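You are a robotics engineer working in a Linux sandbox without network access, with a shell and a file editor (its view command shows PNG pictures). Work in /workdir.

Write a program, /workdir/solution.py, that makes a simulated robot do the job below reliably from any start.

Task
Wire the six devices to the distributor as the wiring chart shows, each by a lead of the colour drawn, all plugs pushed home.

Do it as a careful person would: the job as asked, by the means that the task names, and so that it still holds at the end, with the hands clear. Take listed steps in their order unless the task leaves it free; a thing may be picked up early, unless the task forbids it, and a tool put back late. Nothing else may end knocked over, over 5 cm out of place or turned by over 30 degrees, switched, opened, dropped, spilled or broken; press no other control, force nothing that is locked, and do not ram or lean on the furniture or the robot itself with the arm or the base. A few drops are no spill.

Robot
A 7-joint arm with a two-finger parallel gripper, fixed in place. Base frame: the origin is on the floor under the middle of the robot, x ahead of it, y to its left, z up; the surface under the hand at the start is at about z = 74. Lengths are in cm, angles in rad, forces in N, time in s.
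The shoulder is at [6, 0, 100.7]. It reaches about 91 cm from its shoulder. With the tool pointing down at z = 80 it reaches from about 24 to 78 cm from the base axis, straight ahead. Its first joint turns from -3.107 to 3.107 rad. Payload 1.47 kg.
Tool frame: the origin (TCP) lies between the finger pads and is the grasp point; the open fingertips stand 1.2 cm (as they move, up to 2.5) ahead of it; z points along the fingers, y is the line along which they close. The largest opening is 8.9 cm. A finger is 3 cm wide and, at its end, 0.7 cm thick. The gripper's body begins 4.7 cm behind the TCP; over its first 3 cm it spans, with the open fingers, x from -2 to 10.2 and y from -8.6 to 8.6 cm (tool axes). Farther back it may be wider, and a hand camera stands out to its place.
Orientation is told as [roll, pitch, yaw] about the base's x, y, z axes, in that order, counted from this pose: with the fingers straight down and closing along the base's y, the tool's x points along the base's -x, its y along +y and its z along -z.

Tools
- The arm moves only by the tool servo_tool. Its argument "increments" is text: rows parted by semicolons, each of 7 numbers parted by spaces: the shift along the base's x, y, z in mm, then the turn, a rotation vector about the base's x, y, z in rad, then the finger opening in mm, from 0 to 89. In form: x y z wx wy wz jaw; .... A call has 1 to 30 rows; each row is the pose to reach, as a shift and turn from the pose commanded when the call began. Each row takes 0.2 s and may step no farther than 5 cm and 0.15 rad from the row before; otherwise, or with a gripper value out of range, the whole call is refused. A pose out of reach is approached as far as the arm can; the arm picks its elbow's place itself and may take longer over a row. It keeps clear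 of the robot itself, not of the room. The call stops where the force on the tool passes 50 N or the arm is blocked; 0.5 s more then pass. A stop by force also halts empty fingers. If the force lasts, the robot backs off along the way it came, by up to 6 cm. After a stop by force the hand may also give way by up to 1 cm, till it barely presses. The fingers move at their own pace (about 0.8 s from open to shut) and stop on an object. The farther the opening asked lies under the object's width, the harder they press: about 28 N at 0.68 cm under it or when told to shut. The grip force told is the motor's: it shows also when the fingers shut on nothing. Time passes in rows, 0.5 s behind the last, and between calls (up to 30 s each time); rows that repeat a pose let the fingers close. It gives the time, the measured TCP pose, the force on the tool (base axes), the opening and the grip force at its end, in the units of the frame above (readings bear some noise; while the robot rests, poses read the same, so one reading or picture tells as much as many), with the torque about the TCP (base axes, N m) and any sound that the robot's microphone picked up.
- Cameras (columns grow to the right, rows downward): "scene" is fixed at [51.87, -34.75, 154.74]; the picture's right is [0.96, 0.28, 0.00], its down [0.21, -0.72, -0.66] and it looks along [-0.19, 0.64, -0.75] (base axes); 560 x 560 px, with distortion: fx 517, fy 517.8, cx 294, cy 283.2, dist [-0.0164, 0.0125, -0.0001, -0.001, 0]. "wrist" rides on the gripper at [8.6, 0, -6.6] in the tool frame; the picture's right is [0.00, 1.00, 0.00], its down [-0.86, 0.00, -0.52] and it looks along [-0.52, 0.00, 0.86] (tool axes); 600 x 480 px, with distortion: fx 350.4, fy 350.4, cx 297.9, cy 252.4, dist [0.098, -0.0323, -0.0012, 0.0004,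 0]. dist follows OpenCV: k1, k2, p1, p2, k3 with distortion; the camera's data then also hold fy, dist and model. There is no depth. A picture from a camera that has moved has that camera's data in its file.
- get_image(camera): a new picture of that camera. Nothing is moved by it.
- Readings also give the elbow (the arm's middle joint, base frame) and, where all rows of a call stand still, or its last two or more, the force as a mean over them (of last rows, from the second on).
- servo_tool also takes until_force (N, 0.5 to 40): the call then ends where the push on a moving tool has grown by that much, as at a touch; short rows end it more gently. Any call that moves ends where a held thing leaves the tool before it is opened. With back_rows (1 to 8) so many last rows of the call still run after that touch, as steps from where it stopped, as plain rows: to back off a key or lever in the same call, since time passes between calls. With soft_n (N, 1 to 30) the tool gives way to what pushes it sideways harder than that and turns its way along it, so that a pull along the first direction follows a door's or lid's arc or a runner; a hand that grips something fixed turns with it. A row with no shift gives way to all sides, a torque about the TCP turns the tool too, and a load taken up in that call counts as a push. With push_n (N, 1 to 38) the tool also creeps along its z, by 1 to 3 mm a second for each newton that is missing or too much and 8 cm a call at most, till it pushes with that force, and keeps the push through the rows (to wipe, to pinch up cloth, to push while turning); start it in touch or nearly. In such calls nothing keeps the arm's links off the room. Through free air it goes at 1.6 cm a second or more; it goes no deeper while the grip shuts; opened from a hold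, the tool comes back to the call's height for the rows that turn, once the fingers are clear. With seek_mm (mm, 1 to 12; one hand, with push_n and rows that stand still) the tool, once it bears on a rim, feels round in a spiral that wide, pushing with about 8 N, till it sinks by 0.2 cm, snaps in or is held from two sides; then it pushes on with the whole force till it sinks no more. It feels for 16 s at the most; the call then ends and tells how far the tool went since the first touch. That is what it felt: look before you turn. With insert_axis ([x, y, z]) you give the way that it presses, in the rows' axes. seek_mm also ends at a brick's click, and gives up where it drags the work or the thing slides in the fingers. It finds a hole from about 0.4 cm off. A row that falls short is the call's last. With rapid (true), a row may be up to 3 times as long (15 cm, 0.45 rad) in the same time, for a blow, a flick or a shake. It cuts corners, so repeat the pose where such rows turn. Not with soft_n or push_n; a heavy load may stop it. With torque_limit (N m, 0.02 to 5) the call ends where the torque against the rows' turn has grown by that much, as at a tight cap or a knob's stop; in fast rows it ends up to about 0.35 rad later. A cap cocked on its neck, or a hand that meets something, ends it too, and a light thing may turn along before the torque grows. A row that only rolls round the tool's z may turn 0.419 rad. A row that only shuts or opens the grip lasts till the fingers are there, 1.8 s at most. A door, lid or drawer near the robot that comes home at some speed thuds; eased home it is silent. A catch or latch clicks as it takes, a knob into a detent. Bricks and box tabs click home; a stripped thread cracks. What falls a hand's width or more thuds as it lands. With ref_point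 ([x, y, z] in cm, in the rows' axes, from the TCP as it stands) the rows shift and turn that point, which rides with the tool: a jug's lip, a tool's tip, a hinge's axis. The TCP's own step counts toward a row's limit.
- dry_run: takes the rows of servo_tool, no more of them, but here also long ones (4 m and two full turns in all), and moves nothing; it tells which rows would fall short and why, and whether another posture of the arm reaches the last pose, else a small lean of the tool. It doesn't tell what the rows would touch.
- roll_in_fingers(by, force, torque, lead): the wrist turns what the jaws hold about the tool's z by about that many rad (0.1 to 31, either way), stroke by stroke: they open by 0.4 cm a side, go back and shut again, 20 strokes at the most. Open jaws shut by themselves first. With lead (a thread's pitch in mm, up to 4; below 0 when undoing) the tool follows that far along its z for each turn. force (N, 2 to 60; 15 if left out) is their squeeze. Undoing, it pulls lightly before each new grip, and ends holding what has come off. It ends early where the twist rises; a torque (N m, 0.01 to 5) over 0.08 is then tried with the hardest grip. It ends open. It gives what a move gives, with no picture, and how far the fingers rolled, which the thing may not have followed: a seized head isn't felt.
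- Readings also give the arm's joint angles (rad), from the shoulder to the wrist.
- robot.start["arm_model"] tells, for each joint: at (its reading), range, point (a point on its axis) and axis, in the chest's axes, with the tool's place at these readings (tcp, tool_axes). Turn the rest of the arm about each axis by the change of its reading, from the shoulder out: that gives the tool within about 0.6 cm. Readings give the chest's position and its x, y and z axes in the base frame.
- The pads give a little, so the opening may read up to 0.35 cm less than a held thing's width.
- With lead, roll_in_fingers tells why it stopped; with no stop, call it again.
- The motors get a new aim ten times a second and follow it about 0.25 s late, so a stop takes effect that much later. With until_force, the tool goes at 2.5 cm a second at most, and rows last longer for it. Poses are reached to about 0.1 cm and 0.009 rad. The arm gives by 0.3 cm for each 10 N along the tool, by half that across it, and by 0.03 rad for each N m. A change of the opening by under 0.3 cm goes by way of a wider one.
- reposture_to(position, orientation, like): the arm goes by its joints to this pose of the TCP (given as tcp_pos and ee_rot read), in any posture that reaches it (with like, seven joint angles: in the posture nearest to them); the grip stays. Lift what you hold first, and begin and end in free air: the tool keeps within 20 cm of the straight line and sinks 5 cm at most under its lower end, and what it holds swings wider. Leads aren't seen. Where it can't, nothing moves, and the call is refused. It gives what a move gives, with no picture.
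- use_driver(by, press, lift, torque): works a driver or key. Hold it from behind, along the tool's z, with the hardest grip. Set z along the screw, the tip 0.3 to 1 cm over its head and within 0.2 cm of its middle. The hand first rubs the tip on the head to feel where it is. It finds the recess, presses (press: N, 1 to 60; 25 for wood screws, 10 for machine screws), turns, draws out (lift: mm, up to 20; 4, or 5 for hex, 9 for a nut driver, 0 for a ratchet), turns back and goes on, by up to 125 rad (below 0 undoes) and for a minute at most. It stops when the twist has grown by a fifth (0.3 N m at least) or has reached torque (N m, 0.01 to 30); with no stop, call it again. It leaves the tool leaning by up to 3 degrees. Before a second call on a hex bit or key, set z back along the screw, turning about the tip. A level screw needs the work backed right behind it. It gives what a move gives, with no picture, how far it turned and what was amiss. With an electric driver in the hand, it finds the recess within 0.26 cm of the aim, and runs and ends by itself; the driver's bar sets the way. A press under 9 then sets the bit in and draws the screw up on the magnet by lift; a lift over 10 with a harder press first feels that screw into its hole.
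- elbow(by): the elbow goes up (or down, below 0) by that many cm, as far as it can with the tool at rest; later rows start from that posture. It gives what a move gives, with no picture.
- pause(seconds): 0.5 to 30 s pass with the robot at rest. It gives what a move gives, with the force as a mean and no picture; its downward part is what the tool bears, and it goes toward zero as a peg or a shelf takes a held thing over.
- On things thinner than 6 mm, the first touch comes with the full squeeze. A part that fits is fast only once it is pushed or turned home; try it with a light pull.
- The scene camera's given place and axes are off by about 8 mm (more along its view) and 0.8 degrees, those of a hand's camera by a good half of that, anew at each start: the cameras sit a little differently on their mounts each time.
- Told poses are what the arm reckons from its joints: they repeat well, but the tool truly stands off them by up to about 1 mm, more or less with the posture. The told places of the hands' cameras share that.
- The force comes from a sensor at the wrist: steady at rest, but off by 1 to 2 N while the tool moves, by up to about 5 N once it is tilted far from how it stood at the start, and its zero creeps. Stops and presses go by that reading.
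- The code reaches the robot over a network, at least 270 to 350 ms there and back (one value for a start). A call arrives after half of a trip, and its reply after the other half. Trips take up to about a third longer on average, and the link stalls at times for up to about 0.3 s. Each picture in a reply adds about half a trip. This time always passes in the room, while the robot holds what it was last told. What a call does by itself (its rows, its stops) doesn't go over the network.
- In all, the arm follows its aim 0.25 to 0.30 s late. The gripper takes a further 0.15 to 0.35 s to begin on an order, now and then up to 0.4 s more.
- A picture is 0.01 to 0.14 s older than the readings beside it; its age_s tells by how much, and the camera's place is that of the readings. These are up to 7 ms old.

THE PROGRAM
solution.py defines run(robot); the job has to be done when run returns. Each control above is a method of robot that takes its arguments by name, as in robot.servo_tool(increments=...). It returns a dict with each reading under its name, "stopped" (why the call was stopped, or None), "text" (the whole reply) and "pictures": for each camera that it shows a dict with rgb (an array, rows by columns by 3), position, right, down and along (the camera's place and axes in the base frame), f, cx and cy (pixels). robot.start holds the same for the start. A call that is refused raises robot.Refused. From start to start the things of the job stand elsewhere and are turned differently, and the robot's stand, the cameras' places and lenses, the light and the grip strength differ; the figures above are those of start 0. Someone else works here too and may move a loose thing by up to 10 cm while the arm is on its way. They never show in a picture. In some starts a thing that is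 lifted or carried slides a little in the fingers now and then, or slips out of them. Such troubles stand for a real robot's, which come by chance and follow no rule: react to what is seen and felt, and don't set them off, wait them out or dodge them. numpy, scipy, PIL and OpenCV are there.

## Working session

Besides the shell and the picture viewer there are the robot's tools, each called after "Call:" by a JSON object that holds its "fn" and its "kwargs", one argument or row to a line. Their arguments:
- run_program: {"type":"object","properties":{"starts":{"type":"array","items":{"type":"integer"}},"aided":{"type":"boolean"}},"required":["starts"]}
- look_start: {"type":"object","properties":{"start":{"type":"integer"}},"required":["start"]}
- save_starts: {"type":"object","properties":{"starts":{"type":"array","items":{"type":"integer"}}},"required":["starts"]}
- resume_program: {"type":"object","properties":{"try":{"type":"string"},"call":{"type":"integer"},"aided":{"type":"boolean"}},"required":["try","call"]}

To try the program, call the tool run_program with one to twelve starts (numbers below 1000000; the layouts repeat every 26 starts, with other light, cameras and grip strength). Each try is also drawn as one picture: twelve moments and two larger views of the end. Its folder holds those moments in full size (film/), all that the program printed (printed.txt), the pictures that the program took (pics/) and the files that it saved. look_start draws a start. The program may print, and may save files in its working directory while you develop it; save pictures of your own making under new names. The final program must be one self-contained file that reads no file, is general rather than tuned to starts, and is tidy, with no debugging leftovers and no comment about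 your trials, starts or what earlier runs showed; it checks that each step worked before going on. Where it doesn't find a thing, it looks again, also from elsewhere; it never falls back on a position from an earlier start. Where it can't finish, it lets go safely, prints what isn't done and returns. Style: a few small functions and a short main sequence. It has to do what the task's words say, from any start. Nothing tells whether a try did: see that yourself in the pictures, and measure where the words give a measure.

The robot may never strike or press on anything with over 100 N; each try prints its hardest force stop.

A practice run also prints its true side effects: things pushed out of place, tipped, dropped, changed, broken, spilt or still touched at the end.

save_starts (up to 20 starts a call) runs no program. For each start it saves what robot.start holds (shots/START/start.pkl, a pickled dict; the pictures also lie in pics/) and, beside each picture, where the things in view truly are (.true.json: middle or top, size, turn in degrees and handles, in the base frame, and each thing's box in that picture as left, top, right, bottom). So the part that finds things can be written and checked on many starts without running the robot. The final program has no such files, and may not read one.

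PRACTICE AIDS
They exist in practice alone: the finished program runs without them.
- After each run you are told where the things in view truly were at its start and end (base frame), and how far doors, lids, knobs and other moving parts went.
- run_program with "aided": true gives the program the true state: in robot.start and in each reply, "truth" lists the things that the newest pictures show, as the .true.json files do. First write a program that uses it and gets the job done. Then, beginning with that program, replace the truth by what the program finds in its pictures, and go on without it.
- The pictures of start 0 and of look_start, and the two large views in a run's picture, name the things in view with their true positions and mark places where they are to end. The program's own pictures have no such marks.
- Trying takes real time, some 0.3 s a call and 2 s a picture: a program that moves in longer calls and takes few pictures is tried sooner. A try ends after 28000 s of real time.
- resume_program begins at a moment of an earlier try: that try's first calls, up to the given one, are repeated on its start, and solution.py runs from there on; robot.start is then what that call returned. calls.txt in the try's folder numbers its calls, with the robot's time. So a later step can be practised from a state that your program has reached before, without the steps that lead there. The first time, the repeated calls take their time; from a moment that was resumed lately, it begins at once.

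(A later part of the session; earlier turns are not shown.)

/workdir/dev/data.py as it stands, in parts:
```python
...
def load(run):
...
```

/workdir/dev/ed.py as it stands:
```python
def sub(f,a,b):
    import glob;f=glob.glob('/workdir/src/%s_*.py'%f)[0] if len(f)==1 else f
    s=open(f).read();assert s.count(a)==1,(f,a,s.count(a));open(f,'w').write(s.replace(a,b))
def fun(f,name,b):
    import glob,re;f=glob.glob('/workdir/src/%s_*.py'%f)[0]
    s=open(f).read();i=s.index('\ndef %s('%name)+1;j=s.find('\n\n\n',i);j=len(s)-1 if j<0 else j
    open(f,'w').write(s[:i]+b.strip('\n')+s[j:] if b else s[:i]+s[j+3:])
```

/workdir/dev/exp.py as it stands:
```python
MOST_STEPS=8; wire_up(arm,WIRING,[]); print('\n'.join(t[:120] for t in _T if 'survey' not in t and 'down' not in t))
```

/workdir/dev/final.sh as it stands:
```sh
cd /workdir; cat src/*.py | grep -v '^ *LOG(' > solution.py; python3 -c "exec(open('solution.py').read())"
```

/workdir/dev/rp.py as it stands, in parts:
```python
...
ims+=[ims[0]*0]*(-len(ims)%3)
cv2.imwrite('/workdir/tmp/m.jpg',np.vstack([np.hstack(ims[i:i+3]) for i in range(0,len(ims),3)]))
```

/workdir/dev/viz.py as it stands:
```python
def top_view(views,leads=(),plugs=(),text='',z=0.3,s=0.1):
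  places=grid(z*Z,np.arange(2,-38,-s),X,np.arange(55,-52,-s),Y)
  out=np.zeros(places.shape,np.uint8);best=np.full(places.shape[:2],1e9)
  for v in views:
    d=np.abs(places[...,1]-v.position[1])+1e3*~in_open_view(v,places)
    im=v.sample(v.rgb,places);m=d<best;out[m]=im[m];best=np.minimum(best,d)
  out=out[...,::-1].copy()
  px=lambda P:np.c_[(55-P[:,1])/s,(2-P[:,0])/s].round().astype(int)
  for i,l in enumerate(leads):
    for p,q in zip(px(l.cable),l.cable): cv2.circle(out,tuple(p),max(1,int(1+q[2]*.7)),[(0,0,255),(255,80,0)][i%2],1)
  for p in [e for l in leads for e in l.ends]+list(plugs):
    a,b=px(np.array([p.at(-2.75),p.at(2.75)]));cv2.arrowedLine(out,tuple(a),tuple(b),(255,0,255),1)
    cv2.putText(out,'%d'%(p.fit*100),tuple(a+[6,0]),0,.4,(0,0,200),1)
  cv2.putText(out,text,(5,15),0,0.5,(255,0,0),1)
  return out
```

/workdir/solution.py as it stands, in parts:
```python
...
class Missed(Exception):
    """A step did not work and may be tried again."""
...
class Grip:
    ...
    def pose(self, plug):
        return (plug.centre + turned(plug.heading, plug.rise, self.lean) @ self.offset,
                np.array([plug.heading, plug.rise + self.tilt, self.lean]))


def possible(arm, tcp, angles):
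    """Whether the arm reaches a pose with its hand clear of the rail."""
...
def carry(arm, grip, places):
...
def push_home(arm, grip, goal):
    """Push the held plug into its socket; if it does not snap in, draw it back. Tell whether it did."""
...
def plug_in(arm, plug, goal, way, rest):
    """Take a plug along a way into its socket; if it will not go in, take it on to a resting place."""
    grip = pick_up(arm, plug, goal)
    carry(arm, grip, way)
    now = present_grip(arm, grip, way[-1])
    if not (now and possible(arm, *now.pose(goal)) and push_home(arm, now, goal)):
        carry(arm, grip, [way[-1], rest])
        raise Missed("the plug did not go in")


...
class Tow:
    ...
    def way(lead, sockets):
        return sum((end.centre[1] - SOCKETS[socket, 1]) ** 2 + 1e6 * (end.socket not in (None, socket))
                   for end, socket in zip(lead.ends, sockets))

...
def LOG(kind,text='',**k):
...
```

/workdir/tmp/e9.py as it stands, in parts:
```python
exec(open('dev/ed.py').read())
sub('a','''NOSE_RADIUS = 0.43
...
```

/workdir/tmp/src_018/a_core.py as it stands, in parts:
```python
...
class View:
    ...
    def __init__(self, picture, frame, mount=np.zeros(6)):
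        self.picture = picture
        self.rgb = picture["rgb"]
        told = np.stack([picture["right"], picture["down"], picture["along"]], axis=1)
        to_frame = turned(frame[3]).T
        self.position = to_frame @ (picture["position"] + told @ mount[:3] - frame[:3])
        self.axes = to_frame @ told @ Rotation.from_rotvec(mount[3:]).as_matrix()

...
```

```bash
cd /workdir; for s in $(seq 140 151); do echo $s $(grep " short \[" runs/018_start$s/log.txt | tail -1); done; for s in 147 148 150; do echo == $s; grep -B6 "did not go in" runs/018_start$s/log.txt | grep "held\|push\|SEEK\|relaxed\|MISSED" | cut -c1-120; done; grep -h -B3 -A1 HUNG runs/018_start150/log.txt | cut -c1-100
cat > dev/ends.py <<'E'
# python3 dev/ends.py 018 -> tmp/m.jpg: the sockets in the last survey of each try, zoomed
import cv2,glob,numpy as np,json,sys
rows=[]
for d in sorted(glob.glob('/workdir/runs/%s_start*'%sys.argv[1])):
    P=sorted(glob.glob(d+'/pics/*wrist.png'),key=lambda f:int(f.split('/')[-1].split('_')[0]))[-5:]
    P.sort(key=lambda p:-json.load(open(p[:-4]+'.json'))['position'][1]);I=[cv2.imread(p) for p in P]
    im=np.hstack([I[0][:125,285:440],I[1][:125,240:410],I[2][:125,195:460],I[3][:125,285:360],I[4][:125,165:320]])
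    im=cv2.resize(im,None,fx=2.2,fy=2.2,interpolation=cv2.INTER_CUBIC)[20:220];cv2.putText(im,d[-3:],(2,195),0,.6,(0,0,255),2);rows.append(im)
cv2.imwrite('/workdir/tmp/m.jpg',np.vstack(rows[:6]));cv2.imwrite('/workdir/tmp/n.jpg',np.vstack(rows[6:] or rows))
E
python3 dev/ends.py 018
```

```text
140 805 short [ 0.05 0.04 0.04 0.04 0.02 0.02 0.01 0.01 -0.01 0.03 -0.01 -0.02]
141 1028 short [ 0.02 0.04 0.04 0.08 0.02 0.06 -0.01 0.01 0.02 0.03 0. 0. ]
142 797 short [ 0. -0.01 -0.03 -0.03 -0.05 -0.05 -0.06 -0.06 -0.03 -0.04 -0.05 -0.02]
143 846 short [ 0.01 -0.03 -0.02 -0.05 -0.04 -0.04 -0.06 -0.05 -0.03 -0.04 -0.04 -0.04]
144 676 short [ 0.01 0. 0. 0. 0. 0. -0.01 -0.01 0.01 -0.01 0.02 -0.02]
145 1105 short [-0.04 -0.06 -0.04 -0.04 0. 0. -0.02 -0.02 0.01 0.03 -0.04 -0.03]
146 1057 short [-0.02 0.01 -0.01 -0.02 -0.02 -0.01 -0.02 -0.03 -0.02 -0.03 -0.02 -0.03]
147 972 short [ 0.03 0.04 0.04 0.01 -0.02 -0.02 -0.02 -0.03 -0.03 -0.02 -0.03 -0.05]
148 766 short [-0.04 -0.06 -0.01 0.01 -0.03 -0.02 -0.05 -0.06 -0.05 -0.05 -0.06 -0.04]
149 836 short [0.01 0.05 0.03 0. 0.05 0.01 0. 0.02 0.03 0. 0. 0.04]
150 980 short [-0.01 -0.01 0. 0.01 0.01 0.02 0.01 0.04 0.01 0.04 0. 0.03]
151 846 short [0.04 0.01 0.01 0. 0.02 0.03 0.02 0.01 0. 0. 0.02 0.02]
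== 147
 589    held [-0.36  0.01 -0.02] rise -0.03 fit 0.59
 591    MISSED the plug did not go in
== 148
 582    held [-0.77 -0.01 -0.4 ] rise -0.16 fit 0.32
 584    MISSED the plug did not go in
== 150
 376    held [-1.03  0.02 -0.66] rise 0.11 fit 0.35
 378    MISSED the plug did not go in
 617    over gap 1.48 [-12.96  -8.3   10.58] f[ 0.64  0.21 -0.8 ]
 618    over gap 1.48 [-15.48 -19.24  10.42] f[ 2.9  2.9 -1.1]
 618    MISSED the lead was held up on the way
 622    HUNG [-15.13 -19.22  12.55] f[ 3.61  1.77 -1.7 ]
 640 survey  #15 doubt [ 6.  5.  5.  6. 12. 12.] minfit 0.66
```

```bash
cd /workdir && cat > tmp/e10.py <<'E'
exec(open('dev/ed.py').read())
sub('d','''    if not (now and possible(arm, *now.pose(goal)) and push_home(arm, now, goal)):
        carry(arm, grip, [way[-1], rest])
        raise Missed("the plug did not go in")
''','''    usable = now and possible(arm, *now.pose(goal))
    if not (usable and push_home(arm, now, goal)):
        carry(arm, grip, [way[-1], rest])
        raise Missed("the plug did not go in" if usable else "the plug slid in the fingers")
''')
E
python3 tmp/e10.py; sh dev/final.sh; awk 'length>120{print FILENAME": "FNR": "length}' solution.py; grep -c "LOG\|/workdir" solution.py; wc -l solution.py; cp solution.py tmp/clean_019.py; md5sum solution.py
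```

```text
0
1226 solution.py
32d3e550a74b7fccc144ff35e9511e6a  solution.py
```

Call:
{"fn": "run_program", "kwargs": {
  "starts": [152,153,154,155,156,157,158,159,160,161,162,163]
}}

```text
start 152: the program ran to its end; ended at 1918 s after 866 calls; force stops 0; side effects: none; picture: runs/019_start152/film.png
truly, at the start (base frame, cm): yellow lead middle [29.5, 8.9, 74.3]; yellow plug middle [40.3, 16.0, 74.7], turned -74.0 degrees; yellow plug middle [42.4, 8.7, 74.7], turned -74.0 degrees; green lead middle [39.9, 21.8, 74.3]; green plug middle [50.2, 29.5, 74.7], turned -71.0 degrees; green plug middle [52.8, 22.3, 74.7], turned -71.0 degrees; black lead middle [34.4, -23.2, 74.3]; black plug middle [47.2, -22.3, 74.7], turned -102.0 degrees; black plug middle [45.6, -29.6, 74.7], turned -108.0 degrees; yellow lead middle [39.9, -33.7, 74.3]; yellow plug middle [52.8, -35.3, 74.7], turned -115.0 degrees; yellow plug middle [49.5, -42.2, 74.7], turned -115.0 degrees; black lead middle [38.1, 8.0, 74.9]; black plug middle [50.2, 5.4, 74.7], turned -115.0 degrees; black plug middle [47.0, -1.5, 74.7], turned -115.0 degrees; green lead middle [34.8, -3.6, 74.3]
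truly, at the end (base frame, cm): yellow lead middle [46.2, 14.1, 77.7]; yellow plug middle [56.4, 28.0, 79.0], turned -90.0 degrees; green lead middle [46.7, 6.6, 77.8]; green plug middle [56.4, 21.0, 79.0], turned -90.0 degrees; green plug middle [56.4, -8.2, 79.0], turned -91.0 degrees; black lead middle [44.8, -24.8, 76.4]; black plug middle [56.5, -17.0, 79.0], turned -90.0 degrees; black plug middle [56.5, -33.0, 79.0], turned -90.0 degrees; yellow lead middle [45.4, -15.0, 77.2]; yellow plug middle [56.5, -26.0, 79.0], turned -90.0 degrees; black lead middle [44.7, 10.3, 76.8]; black plug middle [56.4, 14.0, 79.0], turned -90.0 degrees; black plug middle [56.4, 5.0, 79.0], turned -90.0 degrees; green lead middle [46.4, -26.3, 77.2]; green plug middle [56.4, -12.6, 79.0], turned -89.0 degrees; rusty stepped blank middle [37.9, 60.3, 76.9], turned 0.0 degrees
Looking again: something lies in the fingers' way.
Looking again: something lies in the fingers' way.

start 153: the program ran to its end; ended at 1456 s after 690 calls; force stops 0; side effects: none; picture: runs/019_start153/film.png
truly, at the start (base frame, cm): yellow lead middle [10.4, 43.4, 74.3]; yellow plug middle [19.9, 52.2, 74.7], turned -64.0 degrees; yellow plug middle [23.2, 45.3, 74.7], turned -64.0 degrees; green lead middle [-2.0, 59.1, 74.3]; green plug middle [9.5, 64.9, 74.7], turned -80.0 degrees; green plug middle [10.8, 57.4, 74.7], turned -80.0 degrees; black lead middle [33.3, 12.5, 74.3]; black plug middle [42.9, 21.2, 74.7], turned -65.0 degrees; black plug middle [46.1, 14.4, 74.7], turned -65.0 degrees; yellow lead middle [45.5, -1.9, 74.2]; yellow plug middle [51.3, 9.6, 74.7], turned -44.0 degrees; yellow plug middle [56.7, 4.4, 74.7], turned -44.0 degrees; black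 lead middle [25.3, 40.3, 74.3]; black plug middle [31.6, 51.9, 74.7], turned -50.0 degrees; black plug middle [36.5, 46.0, 74.7], turned -50.0 degrees; green lead middle [33.7, 25.7, 74.3]
truly, at the end (base frame, cm): yellow lead middle [22.7, 49.9, 77.4]; yellow plug middle [20.1, 66.8, 79.0], turned -45.0 degrees; yellow plug middle [39.5, 47.4, 79.0], turned -46.0 degrees; green lead middle [28.5, 44.6, 77.8]; green plug middle [25.1, 61.8, 79.0], turned -45.0 degrees; green plug middle [45.7, 41.2, 79.0], turned -45.0 degrees; black lead middle [49.4, 21.1, 76.4]; black plug middle [51.9, 35.0, 79.0], turned -45.0 degrees; black plug middle [63.2, 23.7, 79.0], turned -45.0 degrees; yellow lead middle [42.7, 28.6, 76.7]; yellow plug middle [42.6, 44.3, 79.0], turned -45.0 degrees; yellow plug middle [58.3, 28.6, 78.9], turned -45.0 degrees; black lead middle [25.5, 44.6, 76.6]; black plug middle [30.0, 56.9, 79.1], turned -45.0 degrees; black plug middle [36.4, 50.5, 79.0], turned -45.0 degrees; green lead middle [51.4, 21.3, 77.2]

start 154: the program ran to its end; ended at 1719 s after 782 calls; force stops 0; side effects: none; picture: runs/019_start154/film.png
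truly, at the start (base frame, cm): yellow lead middle [24.4, 30.8, 74.3]; yellow plug middle [31.4, 41.6, 74.7], turned -50.0 degrees; yellow plug middle [36.3, 35.8, 74.7], turned -50.0 degrees; green lead middle [18.9, 44.6, 74.3]; green plug middle [22.0, 57.1, 74.7], turned -31.0 degrees; green plug middle [28.5, 53.2, 74.7], turned -31.0 degrees; black lead middle [47.9, 7.7, 74.4]; black plug middle [52.8, 19.5, 74.7], turned -38.0 degrees; black plug middle [58.0, 15.6, 74.7], turned -37.0 degrees; yellow lead middle [60.2, -15.2, 74.3]; yellow plug middle [61.0, -2.3, 74.7], turned -21.0 degrees; yellow plug middle [68.1, -5.0, 74.7], turned -21.0 degrees; black lead middle [42.1, 21.2, 74.4]; black plug middle [41.5, 34.2, 74.7], turned -15.0 degrees; black plug middle [48.8, 32.1, 74.7], turned -13.0 degrees; green lead middle [44.1, 12.7, 74.4]
truly, at the end (base frame, cm): yellow lead middle [33.4, 39.4, 77.0]; yellow plug middle [30.7, 56.2, 79.0], turned -45.0 degrees; yellow plug middle [50.1, 36.8, 79.0], turned -45.0 degrees; green lead middle [39.2, 34.1, 77.5]; green plug middle [35.7, 51.2, 79.0], turned -45.0 degrees; green plug middle [56.3, 30.6, 79.0], turned -45.0 degrees; black lead middle [60.0, 10.4, 76.6]; black plug middle [62.5, 24.3, 79.0], turned -45.0 degrees; black plug middle [73.8, 13.0, 79.0], turned -45.0 degrees; yellow lead middle [53.3, 18.1, 76.5]; yellow plug middle [53.2, 33.7, 79.0], turned -45.0 degrees; yellow plug middle [68.9, 18.0, 79.0], turned -45.0 degrees; black lead middle [35.3, 34.6, 76.5]; black plug middle [40.6, 46.3, 79.0], turned -45.0 degrees; black plug middle [47.0, 39.9, 79.0], turned -45.0 degrees; green lead middle [61.9, 10.6, 77.4]

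start 155: the program ran to its end; ended at 1651 s after 753 calls; force stops 0; side effects: none; picture: runs/019_start155/film.png
truly, at the start (base frame, cm): yellow lead middle [22.2, 43.1, 74.5]; yellow plug middle [32.8, 49.8, 74.7], turned -73.0 degrees; yellow plug middle [35.3, 43.2, 74.7], turned -75.0 degrees; green lead middle [13.8, 48.5, 74.5]; green plug middle [19.6, 60.8, 74.7], turned -43.0 degrees; green plug middle [24.2, 54.7, 74.7], turned -38.0 degrees; black lead middle [43.7, 11.6, 74.4]; black plug middle [54.9, 18.1, 74.7], turned -75.0 degrees; black plug middle [56.6, 10.7, 74.7], turned -78.0 degrees; yellow lead middle [52.9, -1.4, 74.3]; yellow plug middle [62.0, 7.7, 74.7], turned -62.0 degrees; yellow plug middle [65.6, 1.0, 74.7], turned -62.0 degrees; black lead middle [40.0, 30.8, 74.3]; black plug middle [43.9, 43.2, 74.7], turned -34.0 degrees; black plug middle [50.1, 38.9, 74.7], turned -34.0 degrees; green lead middle [40.9, 19.8, 74.5]
truly, at the end (base frame, cm): yellow lead middle [33.4, 46.6, 76.6]; yellow plug middle [30.7, 63.2, 79.0], turned -45.0 degrees; yellow plug middle [50.1, 43.9, 79.0], turned -45.0 degrees; green lead middle [39.2, 41.3, 76.9]; green plug middle [35.7, 58.3, 79.0], turned -45.0 degrees; green plug middle [56.3, 37.6, 79.1], turned -46.0 degrees; black lead middle [64.4, 18.5, 77.2]; black plug middle [62.6, 31.4, 79.0], turned -43.0 degrees; black plug middle [73.9, 20.1, 79.0], turned -45.0 degrees; yellow lead middle [53.1, 25.0, 77.7]; yellow plug middle [53.2, 40.8, 79.0], turned -45.0 degrees; yellow plug middle [68.9, 25.1, 79.0], turned -45.0 degrees; black lead middle [35.2, 41.8, 76.7]; black plug middle [40.6, 53.3, 79.0], turned -45.0 degrees; black plug middle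 [47.0, 47.0, 79.0], turned -45.0 degrees; green lead middle [62.7, 18.6, 76.8]

start 156: the program ran to its end; ended at 2260 s after 1003 calls; force stops 0; side effects: none; picture: runs/019_start156/film.png
truly, at the start (base frame, cm): yellow lead middle [14.0, 47.9, 74.5]; yellow plug middle [22.0, 57.1, 74.7], turned -61.0 degrees; yellow plug middle [26.7, 52.1, 74.7], turned -55.0 degrees; green lead middle [5.9, 51.6, 74.5]; green plug middle [10.4, 64.1, 74.7], turned -35.0 degrees; green plug middle [14.0, 60.2, 74.7], turned -24.0 degrees; black lead middle [37.4, 11.3, 74.3]; black plug middle [46.5, 20.5, 74.7], turned -62.0 degrees; black plug middle [50.1, 13.8, 74.7], turned -62.0 degrees; yellow lead middle [57.9, -4.7, 74.3]; yellow plug middle [57.2, 8.2, 74.7], turned -14.0 degrees; yellow plug middle [64.6, 6.4, 74.7], turned -14.0 degrees; black lead middle [28.5, 32.5, 74.3]; black plug middle [27.8, 45.4, 74.7], turned -14.0 degrees; black plug middle [35.1, 43.6, 74.7], turned -14.0 degrees; green lead middle [39.6, 24.9, 74.3]
truly, at the end (base frame, cm): yellow lead middle [22.6, 50.0, 77.4]; yellow plug middle [20.1, 66.8, 79.0], turned -45.0 degrees; yellow plug middle [39.5, 47.4, 79.0], turned -45.0 degrees; green lead middle [28.6, 45.0, 78.6]; green plug middle [25.1, 61.8, 79.0], turned -45.0 degrees; green plug middle [45.7, 41.2, 79.0], turned 135.0 degrees; black lead middle [49.2, 21.4, 76.5]; black plug middle [51.9, 35.0, 78.9], turned -45.0 degrees; black plug middle [63.2, 23.6, 79.0], turned -45.0 degrees; yellow lead middle [42.6, 28.6, 77.0]; yellow plug middle [42.6, 44.3, 79.0], turned -45.0 degrees; yellow plug middle [58.3, 28.6, 78.9], turned -44.0 degrees; black lead middle [24.8, 45.1, 76.5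]; black plug middle [30.0, 56.9, 79.0], turned -45.0 degrees; black plug middle [36.4, 50.5, 79.0], turned -45.0 degrees; green lead middle [51.3, 21.4, 77.1]

start 157: the program ran to its end; ended at 1680 s after 760 calls; force stops 0; side effects: none; picture: runs/019_start157/film.png
truly, at the start (base frame, cm): yellow lead middle [23.3, 45.4, 74.3]; yellow plug middle [30.2, 55.6, 74.7], turned -56.0 degrees; yellow plug middle [35.8, 50.3, 74.7], turned -52.0 degrees; green lead middle [11.1, 40.3, 74.3]; green plug middle [11.4, 53.2, 74.7], turned -19.0 degrees; green plug middle [18.4, 51.0, 74.8], turned -18.0 degrees; black lead middle [38.4, 15.9, 74.3]; black plug middle [46.6, 25.9, 74.7], turned -56.0 degrees; black plug middle [50.8, 19.6, 74.7], turned -56.0 degrees; yellow lead middle [55.7, 11.1, 74.3]; yellow plug middle [60.6, 23.1, 74.7], turned -39.0 degrees; yellow plug middle [66.5, 18.3, 74.7], turned -39.0 degrees; black lead middle [36.8, 33.3, 75.0]; black plug middle [41.4, 45.1, 74.7], turned -38.0 degrees; black plug middle [47.4, 40.3, 74.7], turned -38.0 degrees; green lead middle [28.9, 28.6, 74.3]
truly, at the end (base frame, cm): yellow lead middle [30.4, 49.5, 77.8]; yellow plug middle [27.2, 66.8, 79.0], turned -45.0 degrees; yellow plug middle [46.6, 47.4, 79.0], turned -45.0 degrees; green lead middle [35.6, 44.7, 77.6]; green plug middle [32.1, 61.8, 79.0], turned -45.0 degrees; black lead middle [56.5, 21.1, 76.5]; black plug middle [59.0, 35.0, 79.0], turned -45.0 degrees; black plug middle [70.3, 23.6, 79.0], turned -45.0 degrees; yellow lead middle [49.6, 28.6, 77.2]; yellow plug middle [65.4, 28.6, 78.9], turned -45.0 degrees; black lead middle [32.0, 45.3, 76.7]; black plug middle [37.1, 56.9, 79.0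], turned -45.0 degrees; black plug middle [43.4, 50.5, 79.0], turned -45.0 degrees; green lead middle [58.4, 21.3, 77.3]; green plug middle [75.3, 18.7, 79.0], turned -46.0 degrees

start 158: the program ran to its end; ended at 1818 s after 844 calls; force stops 0; side effects: none; picture: runs/019_start158/film.png
truly, at the start (base frame, cm): yellow lead middle [23.2, 41.3, 74.4]; yellow plug middle [30.4, 51.4, 74.7], turned -51.0 degrees; yellow plug middle [34.3, 47.7, 74.7], turned -47.0 degrees; green lead middle [18.1, 43.3, 74.7]; green plug middle [17.5, 56.8, 74.7], turned -10.0 degrees; green plug middle [23.6, 53.9, 74.8], turned -5.0 degrees; black lead middle [43.1, 17.4, 74.5]; black plug middle [55.0, 23.1, 74.7], turned -78.0 degrees; black plug middle [55.6, 15.4, 74.7], turned -83.0 degrees; yellow lead middle [66.4, -0.6, 74.3]; yellow plug middle [70.5, 11.6, 74.7], turned -35.0 degrees; yellow plug middle [76.7, 7.2, 74.7], turned -35.0 degrees; black lead middle [25.0, 37.4, 74.4]; black plug middle [31.2, 48.3, 74.7], turned -50.0 degrees; black plug middle [37.1, 43.2, 74.7], turned -50.0 degrees; green lead middle [40.8, 21.9, 74.3]
truly, at the end (base frame, cm): yellow lead middle [26.3, 46.3, 77.3]; yellow plug middle [23.7, 63.2, 79.0], turned -45.0 degrees; yellow plug middle [43.0, 43.9, 79.0], turned -45.0 degrees; green lead middle [32.6, 41.9, 76.9]; green plug middle [28.6, 58.3, 79.0], turned -44.0 degrees; green plug middle [49.2, 37.7, 79.0], turned -45.0 degrees; black lead middle [52.9, 17.6, 76.5]; black plug middle [55.5, 31.4, 79.0], turned -45.0 degrees; black plug middle [66.8, 20.1, 79.0], turned -45.0 degrees; yellow lead middle [46.3, 25.2, 76.5]; yellow plug middle [46.1, 40.8, 79.0], turned -45.0 degrees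; yellow plug middle [61.8, 25.1, 79.0], turned -45.0 degrees; black lead middle [32.6, 41.7, 77.4]; black plug middle [33.6, 53.3, 79.0], turned -44.0 degrees; black plug middle [39.9, 47.0, 79.0], turned -45.0 degrees; green lead middle [54.9, 17.7, 77.2]

start 159: the program ran to its end; ended at 2182 s after 984 calls; force stops 0; side effects: none; picture: runs/019_start159/film.png
truly, at the start (base frame, cm): yellow lead middle [28.2, 2.3, 74.3]; yellow plug middle [37.4, 11.5, 74.7], turned -62.0 degrees; yellow plug middle [40.9, 4.8, 74.7], turned -62.0 degrees; green lead middle [35.9, 21.4, 74.3]; green plug middle [48.6, 23.9, 74.7], turned -96.0 degrees; green plug middle [47.8, 16.4, 74.7], turned -96.0 degrees; black lead middle [34.3, -23.2, 74.3]; black plug middle [46.2, -17.9, 74.7], turned -83.0 degrees; black plug middle [47.1, -25.5, 74.7], turned -83.0 degrees; yellow lead middle [40.4, -38.1, 74.3]; yellow plug middle [52.9, -34.9, 74.7], turned -92.0 degrees; yellow plug middle [52.6, -42.4, 74.7], turned -92.0 degrees; black lead middle [37.9, 2.8, 74.7]; black plug middle [50.5, 1.7, 74.7], turned -111.0 degrees; black plug middle [47.8, -5.4, 74.7], turned -111.0 degrees; green lead middle [41.5, -15.0, 74.4]
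truly, at the end (base frame, cm): yellow lead middle [46.2, 9.2, 77.7]; yellow plug middle [56.4, 23.0, 79.0], turned -90.0 degrees; yellow plug middle [56.4, -4.4, 79.0], turned -90.0 degrees; green lead middle [46.7, 1.5, 77.6]; green plug middle [56.4, 16.0, 79.0], turned -90.0 degrees; green plug middle [56.5, -13.2, 79.0], turned -90.0 degrees; black lead middle [44.8, -30.0, 76.7]; black plug middle [56.5, -22.0, 79.0], turned -90.0 degrees; black plug middle [56.5, -38.0, 79.0], turned -90.0 degrees; yellow lead middle [45.5, -19.9, 76.7]; yellow plug middle [56.4, -8.8, 79.0], turned -90.0 degrees; yellow plug middle [56.5, -31.0, 79.0], turned -90.0 degrees; black lead middle [44.6, 5.0, 76.7]; black plug middle [56.4, 9.0, 79.0], turned -90.0 degrees; black plug middle [56.4, 0.0, 79.0], turned -90.0 degrees; green lead middle [46.8, -31.9, 76.6]

start 160: the program ran to its end; ended at 1627 s after 771 calls; force stops 0; side effects: none; picture: runs/019_start160/film.png
truly, at the start (base frame, cm): yellow lead middle [16.1, 36.7, 74.4]; yellow plug middle [22.6, 48.1, 74.7], turned -43.0 degrees; yellow plug middle [27.5, 42.3, 74.7], turned -48.0 degrees; green lead middle [15.0, 38.2, 74.3]; green plug middle [19.4, 49.8, 74.7], turned -45.0 degrees; green plug middle [26.0, 45.8, 74.7], turned -37.0 degrees; black lead middle [36.9, 9.3, 74.4]; black plug middle [39.8, 21.9, 74.7], turned -29.0 degrees; black plug middle [46.2, 18.2, 74.8], turned -33.0 degrees; yellow lead middle [54.6, -6.4, 74.3]; yellow plug middle [56.2, 6.4, 74.7], turned -25.0 degrees; yellow plug middle [63.1, 3.2, 74.7], turned -24.0 degrees; black lead middle [25.8, 32.6, 74.3]; black plug middle [35.6, 41.1, 74.7], turned -67.0 degrees; black plug middle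 [38.6, 34.1, 74.7], turned -66.0 degrees; green lead middle [44.8, 17.4, 74.3]
truly, at the end (base frame, cm): yellow lead middle [26.2, 46.5, 77.0]; yellow plug middle [23.6, 63.2, 79.0], turned -45.0 degrees; yellow plug middle [43.0, 43.9, 79.0], turned -45.0 degrees; green lead middle [32.0, 41.2, 77.5]; green plug middle [28.6, 58.3, 79.0], turned -45.0 degrees; green plug middle [49.2, 37.7, 79.0], turned -45.0 degrees; black lead middle [52.9, 17.5, 76.5]; black plug middle [55.5, 31.4, 79.0], turned -45.0 degrees; black plug middle [66.8, 20.1, 79.1], turned -45.0 degrees; yellow lead middle [46.2, 25.1, 76.8]; yellow plug middle [46.1, 40.7, 78.9], turned -45.0 degrees; yellow plug middle [61.8, 25.1, 79.0], turned -45.0 degrees; black lead middle [28.2, 41.7, 76.5]; black plug middle [33.6, 53.4, 79.0], turned -45.0 degrees; black plug middle [39.9, 47.0, 79.0], turned -45.0 degrees; green lead middle [54.9, 17.7, 77.4]

start 161: the program ran to its end; ended at 1645 s after 737 calls; force stops 0; side effects: none; picture: runs/019_start161/film.png
truly, at the start (base frame, cm): yellow lead middle [27.6, 34.4, 74.4]; yellow plug middle [29.4, 47.2, 74.7], turned -21.0 degrees; yellow plug middle [36.1, 44.0, 74.7], turned -26.0 degrees; green lead middle [12.0, 38.3, 74.3]; green plug middle [14.1, 51.1, 74.7], turned -26.0 degrees; green plug middle [20.9, 47.7, 74.7], turned -26.0 degrees; black lead middle [39.6, 10.1, 74.3]; black plug middle [46.4, 21.1, 74.7], turned -49.0 degrees; black plug middle [51.4, 15.4, 74.7], turned -49.0 degrees; yellow lead middle [58.9, -4.5, 74.3]; yellow plug middle [66.1, 6.2, 74.7], turned -51.0 degrees; yellow plug middle [70.9, 0.3, 74.7], turned -51.0 degrees; black lead middle [27.5, 24.9, 74.5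]; black plug middle [36.3, 34.4, 74.8], turned -63.0 degrees; black plug middle [40.1, 27.7, 74.8], turned -57.0 degrees; green lead middle [38.6, 23.8, 74.3]
truly, at the end (base frame, cm): yellow lead middle [29.7, 42.9, 77.3]; yellow plug middle [27.2, 59.7, 79.0], turned -45.0 degrees; green lead middle [35.6, 37.6, 77.4]; green plug middle [32.1, 54.8, 79.0], turned -45.0 degrees; black lead middle [56.4, 14.0, 76.5]; black lead middle [31.6, 38.3, 76.4]; black plug middle [37.1, 49.8, 78.9], turned -46.0 degrees; black plug middle [43.4, 43.4, 79.0], turned -45.0 degrees; green lead middle [58.4, 14.1, 77.5]; rusty stepped blank middle [-8.8, 69.4, 76.9], turned 45.0 degrees; flanged shaft middle [-5.3, 74.8, 76.6], turned 45.0 degrees; dark round blank middle [-0.8, 79.1, 76.8], turned 45.0 degrees; bright round blank middle [-14.0, 65.9, 76.7], turned 45.0 degrees; notched board middle [-5.2, 74.7, 74.9], turned 45.0 degrees; rusty stepped blank middle [4.4, 82.6, 76.9], turned 45.0 degrees

start 162: the program ran to its end; ended at 1637 s after 782 calls; force stops 0; side effects: none; picture: runs/019_start162/film.png
truly, at the start (base frame, cm): yellow lead middle [17.6, 31.0, 74.3]; yellow plug middle [19.6, 43.7, 74.7], turned -26.0 degrees; yellow plug middle [26.4, 40.4, 74.7], turned -26.0 degrees; green lead middle [9.4, 52.7, 74.3]; green plug middle [16.9, 63.3, 74.7], turned -53.0 degrees; green plug middle [21.5, 57.3, 74.7], turned -52.0 degrees; black lead middle [40.8, 7.8, 74.3]; black plug middle [49.1, 17.7, 74.7], turned -57.0 degrees; black plug middle [53.2, 11.3, 74.7], turned -57.0 degrees; yellow lead middle [53.4, -4.0, 74.3]; yellow plug middle [58.5, 7.9, 74.7], turned -40.0 degrees; yellow plug middle [64.3,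 3.0, 74.7], turned -40.0 degrees; black lead middle [31.8, 31.4, 74.3]; black plug middle [32.7, 44.3, 74.7], turned -21.0 degrees; black plug middle [39.8, 41.5, 74.7], turned -21.0 degrees; green lead middle [41.2, 21.1, 74.3]
truly, at the end (base frame, cm): yellow lead middle [26.2, 46.3, 77.4]; green lead middle [32.1, 41.1, 77.6]; black lead middle [52.7, 17.8, 76.4]; black plug middle [55.5, 31.4, 79.0], turned -45.0 degrees; black plug middle [66.8, 20.1, 79.0], turned -45.0 degrees; yellow lead middle [46.3, 25.1, 76.8]; yellow plug middle [61.8, 25.1, 79.0], turned -45.0 degrees; black lead middle [28.3, 41.7, 76.6]; green lead middle [54.6, 18.4, 77.4]; green plug middle [52.3, 34.5, 79.1], turned -45.0 degrees; green plug middle [71.7, 15.2, 79.0], turned -45.0 degrees

start 163: the program ran to its end; ended at 2091 s after 955 calls; force stops 0; side effects: none; picture: runs/019_start163/film.png
truly, at the start (base frame, cm): yellow lead middle [16.4, 46.6, 74.4]; yellow plug middle [18.4, 60.0, 74.7], turned -21.0 degrees; yellow plug middle [23.3, 56.1, 74.8], turned -16.0 degrees; green lead middle [-1.2, 57.3, 74.3]; green plug middle [6.2, 67.9, 74.7], turned -52.0 degrees; green plug middle [10.9, 62.0, 74.7], turned -52.0 degrees; black lead middle [41.8, 14.2, 74.3]; black plug middle [45.5, 27.1, 74.7], turned -35.0 degrees; black plug middle [51.4, 22.0, 74.7], turned -26.0 degrees; yellow lead middle [53.0, 15.8, 74.4]; yellow plug middle [58.5, 27.2, 74.7], turned -45.0 degrees; yellow plug middle [64.3, 22.5, 74.7], turned -40.0 degrees; black lead middle [23.5, 43.6, 74.4]; black plug middle [34.7, 51.2, 74.7], turned -70.0 degrees; black plug middle [35.7, 44.0, 74.7], turned -68.0 degrees; green lead middle [34.4, 29.0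, 74.3]
truly, at the end (base frame, cm): yellow lead middle [22.8, 57.0, 77.1]; yellow plug middle [20.1, 73.9, 79.0], turned -45.0 degrees; yellow plug middle [39.5, 54.5, 79.0], turned -45.0 degrees; green lead middle [28.5, 51.7, 77.8]; green plug middle [25.1, 68.9, 79.0], turned -45.0 degrees; green plug middle [45.7, 48.3, 79.0], turned -45.0 degrees; black lead middle [50.6, 27.2, 76.7]; black plug middle [51.9, 42.0, 79.0], turned -45.0 degrees; black plug middle [63.2, 30.7, 79.0], turned -45.0 degrees; yellow lead middle [45.3, 34.7, 77.2]; yellow plug middle [42.6, 51.4, 79.0], turned -45.0 degrees; yellow plug middle [58.3, 35.7, 79.0], turned -45.0 degrees; black lead middle [24.6, 52.4, 76.5]; black plug middle [30.0, 64.0, 79.0], turned -45.0 degrees; black plug middle [36.4, 57.6, 79.0], turned -45.0 degrees; green lead middle [50.8, 28.8, 77.6]
Looking again: the lead was held up on the way.
```

```bash
cd /workdir && md5sum solution.py && python3 dev/ends.py 019 && ls -la tmp/m.jpg tmp/n.jpg
```

```text
32d3e550a74b7fccc144ff35e9511e6a  solution.py
-rw-r--r-- 1 agent agent 475146 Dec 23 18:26 tmp/m.jpg
-rw-r--r-- 1 agent agent 446246 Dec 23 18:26 tmp/n.jpg
```

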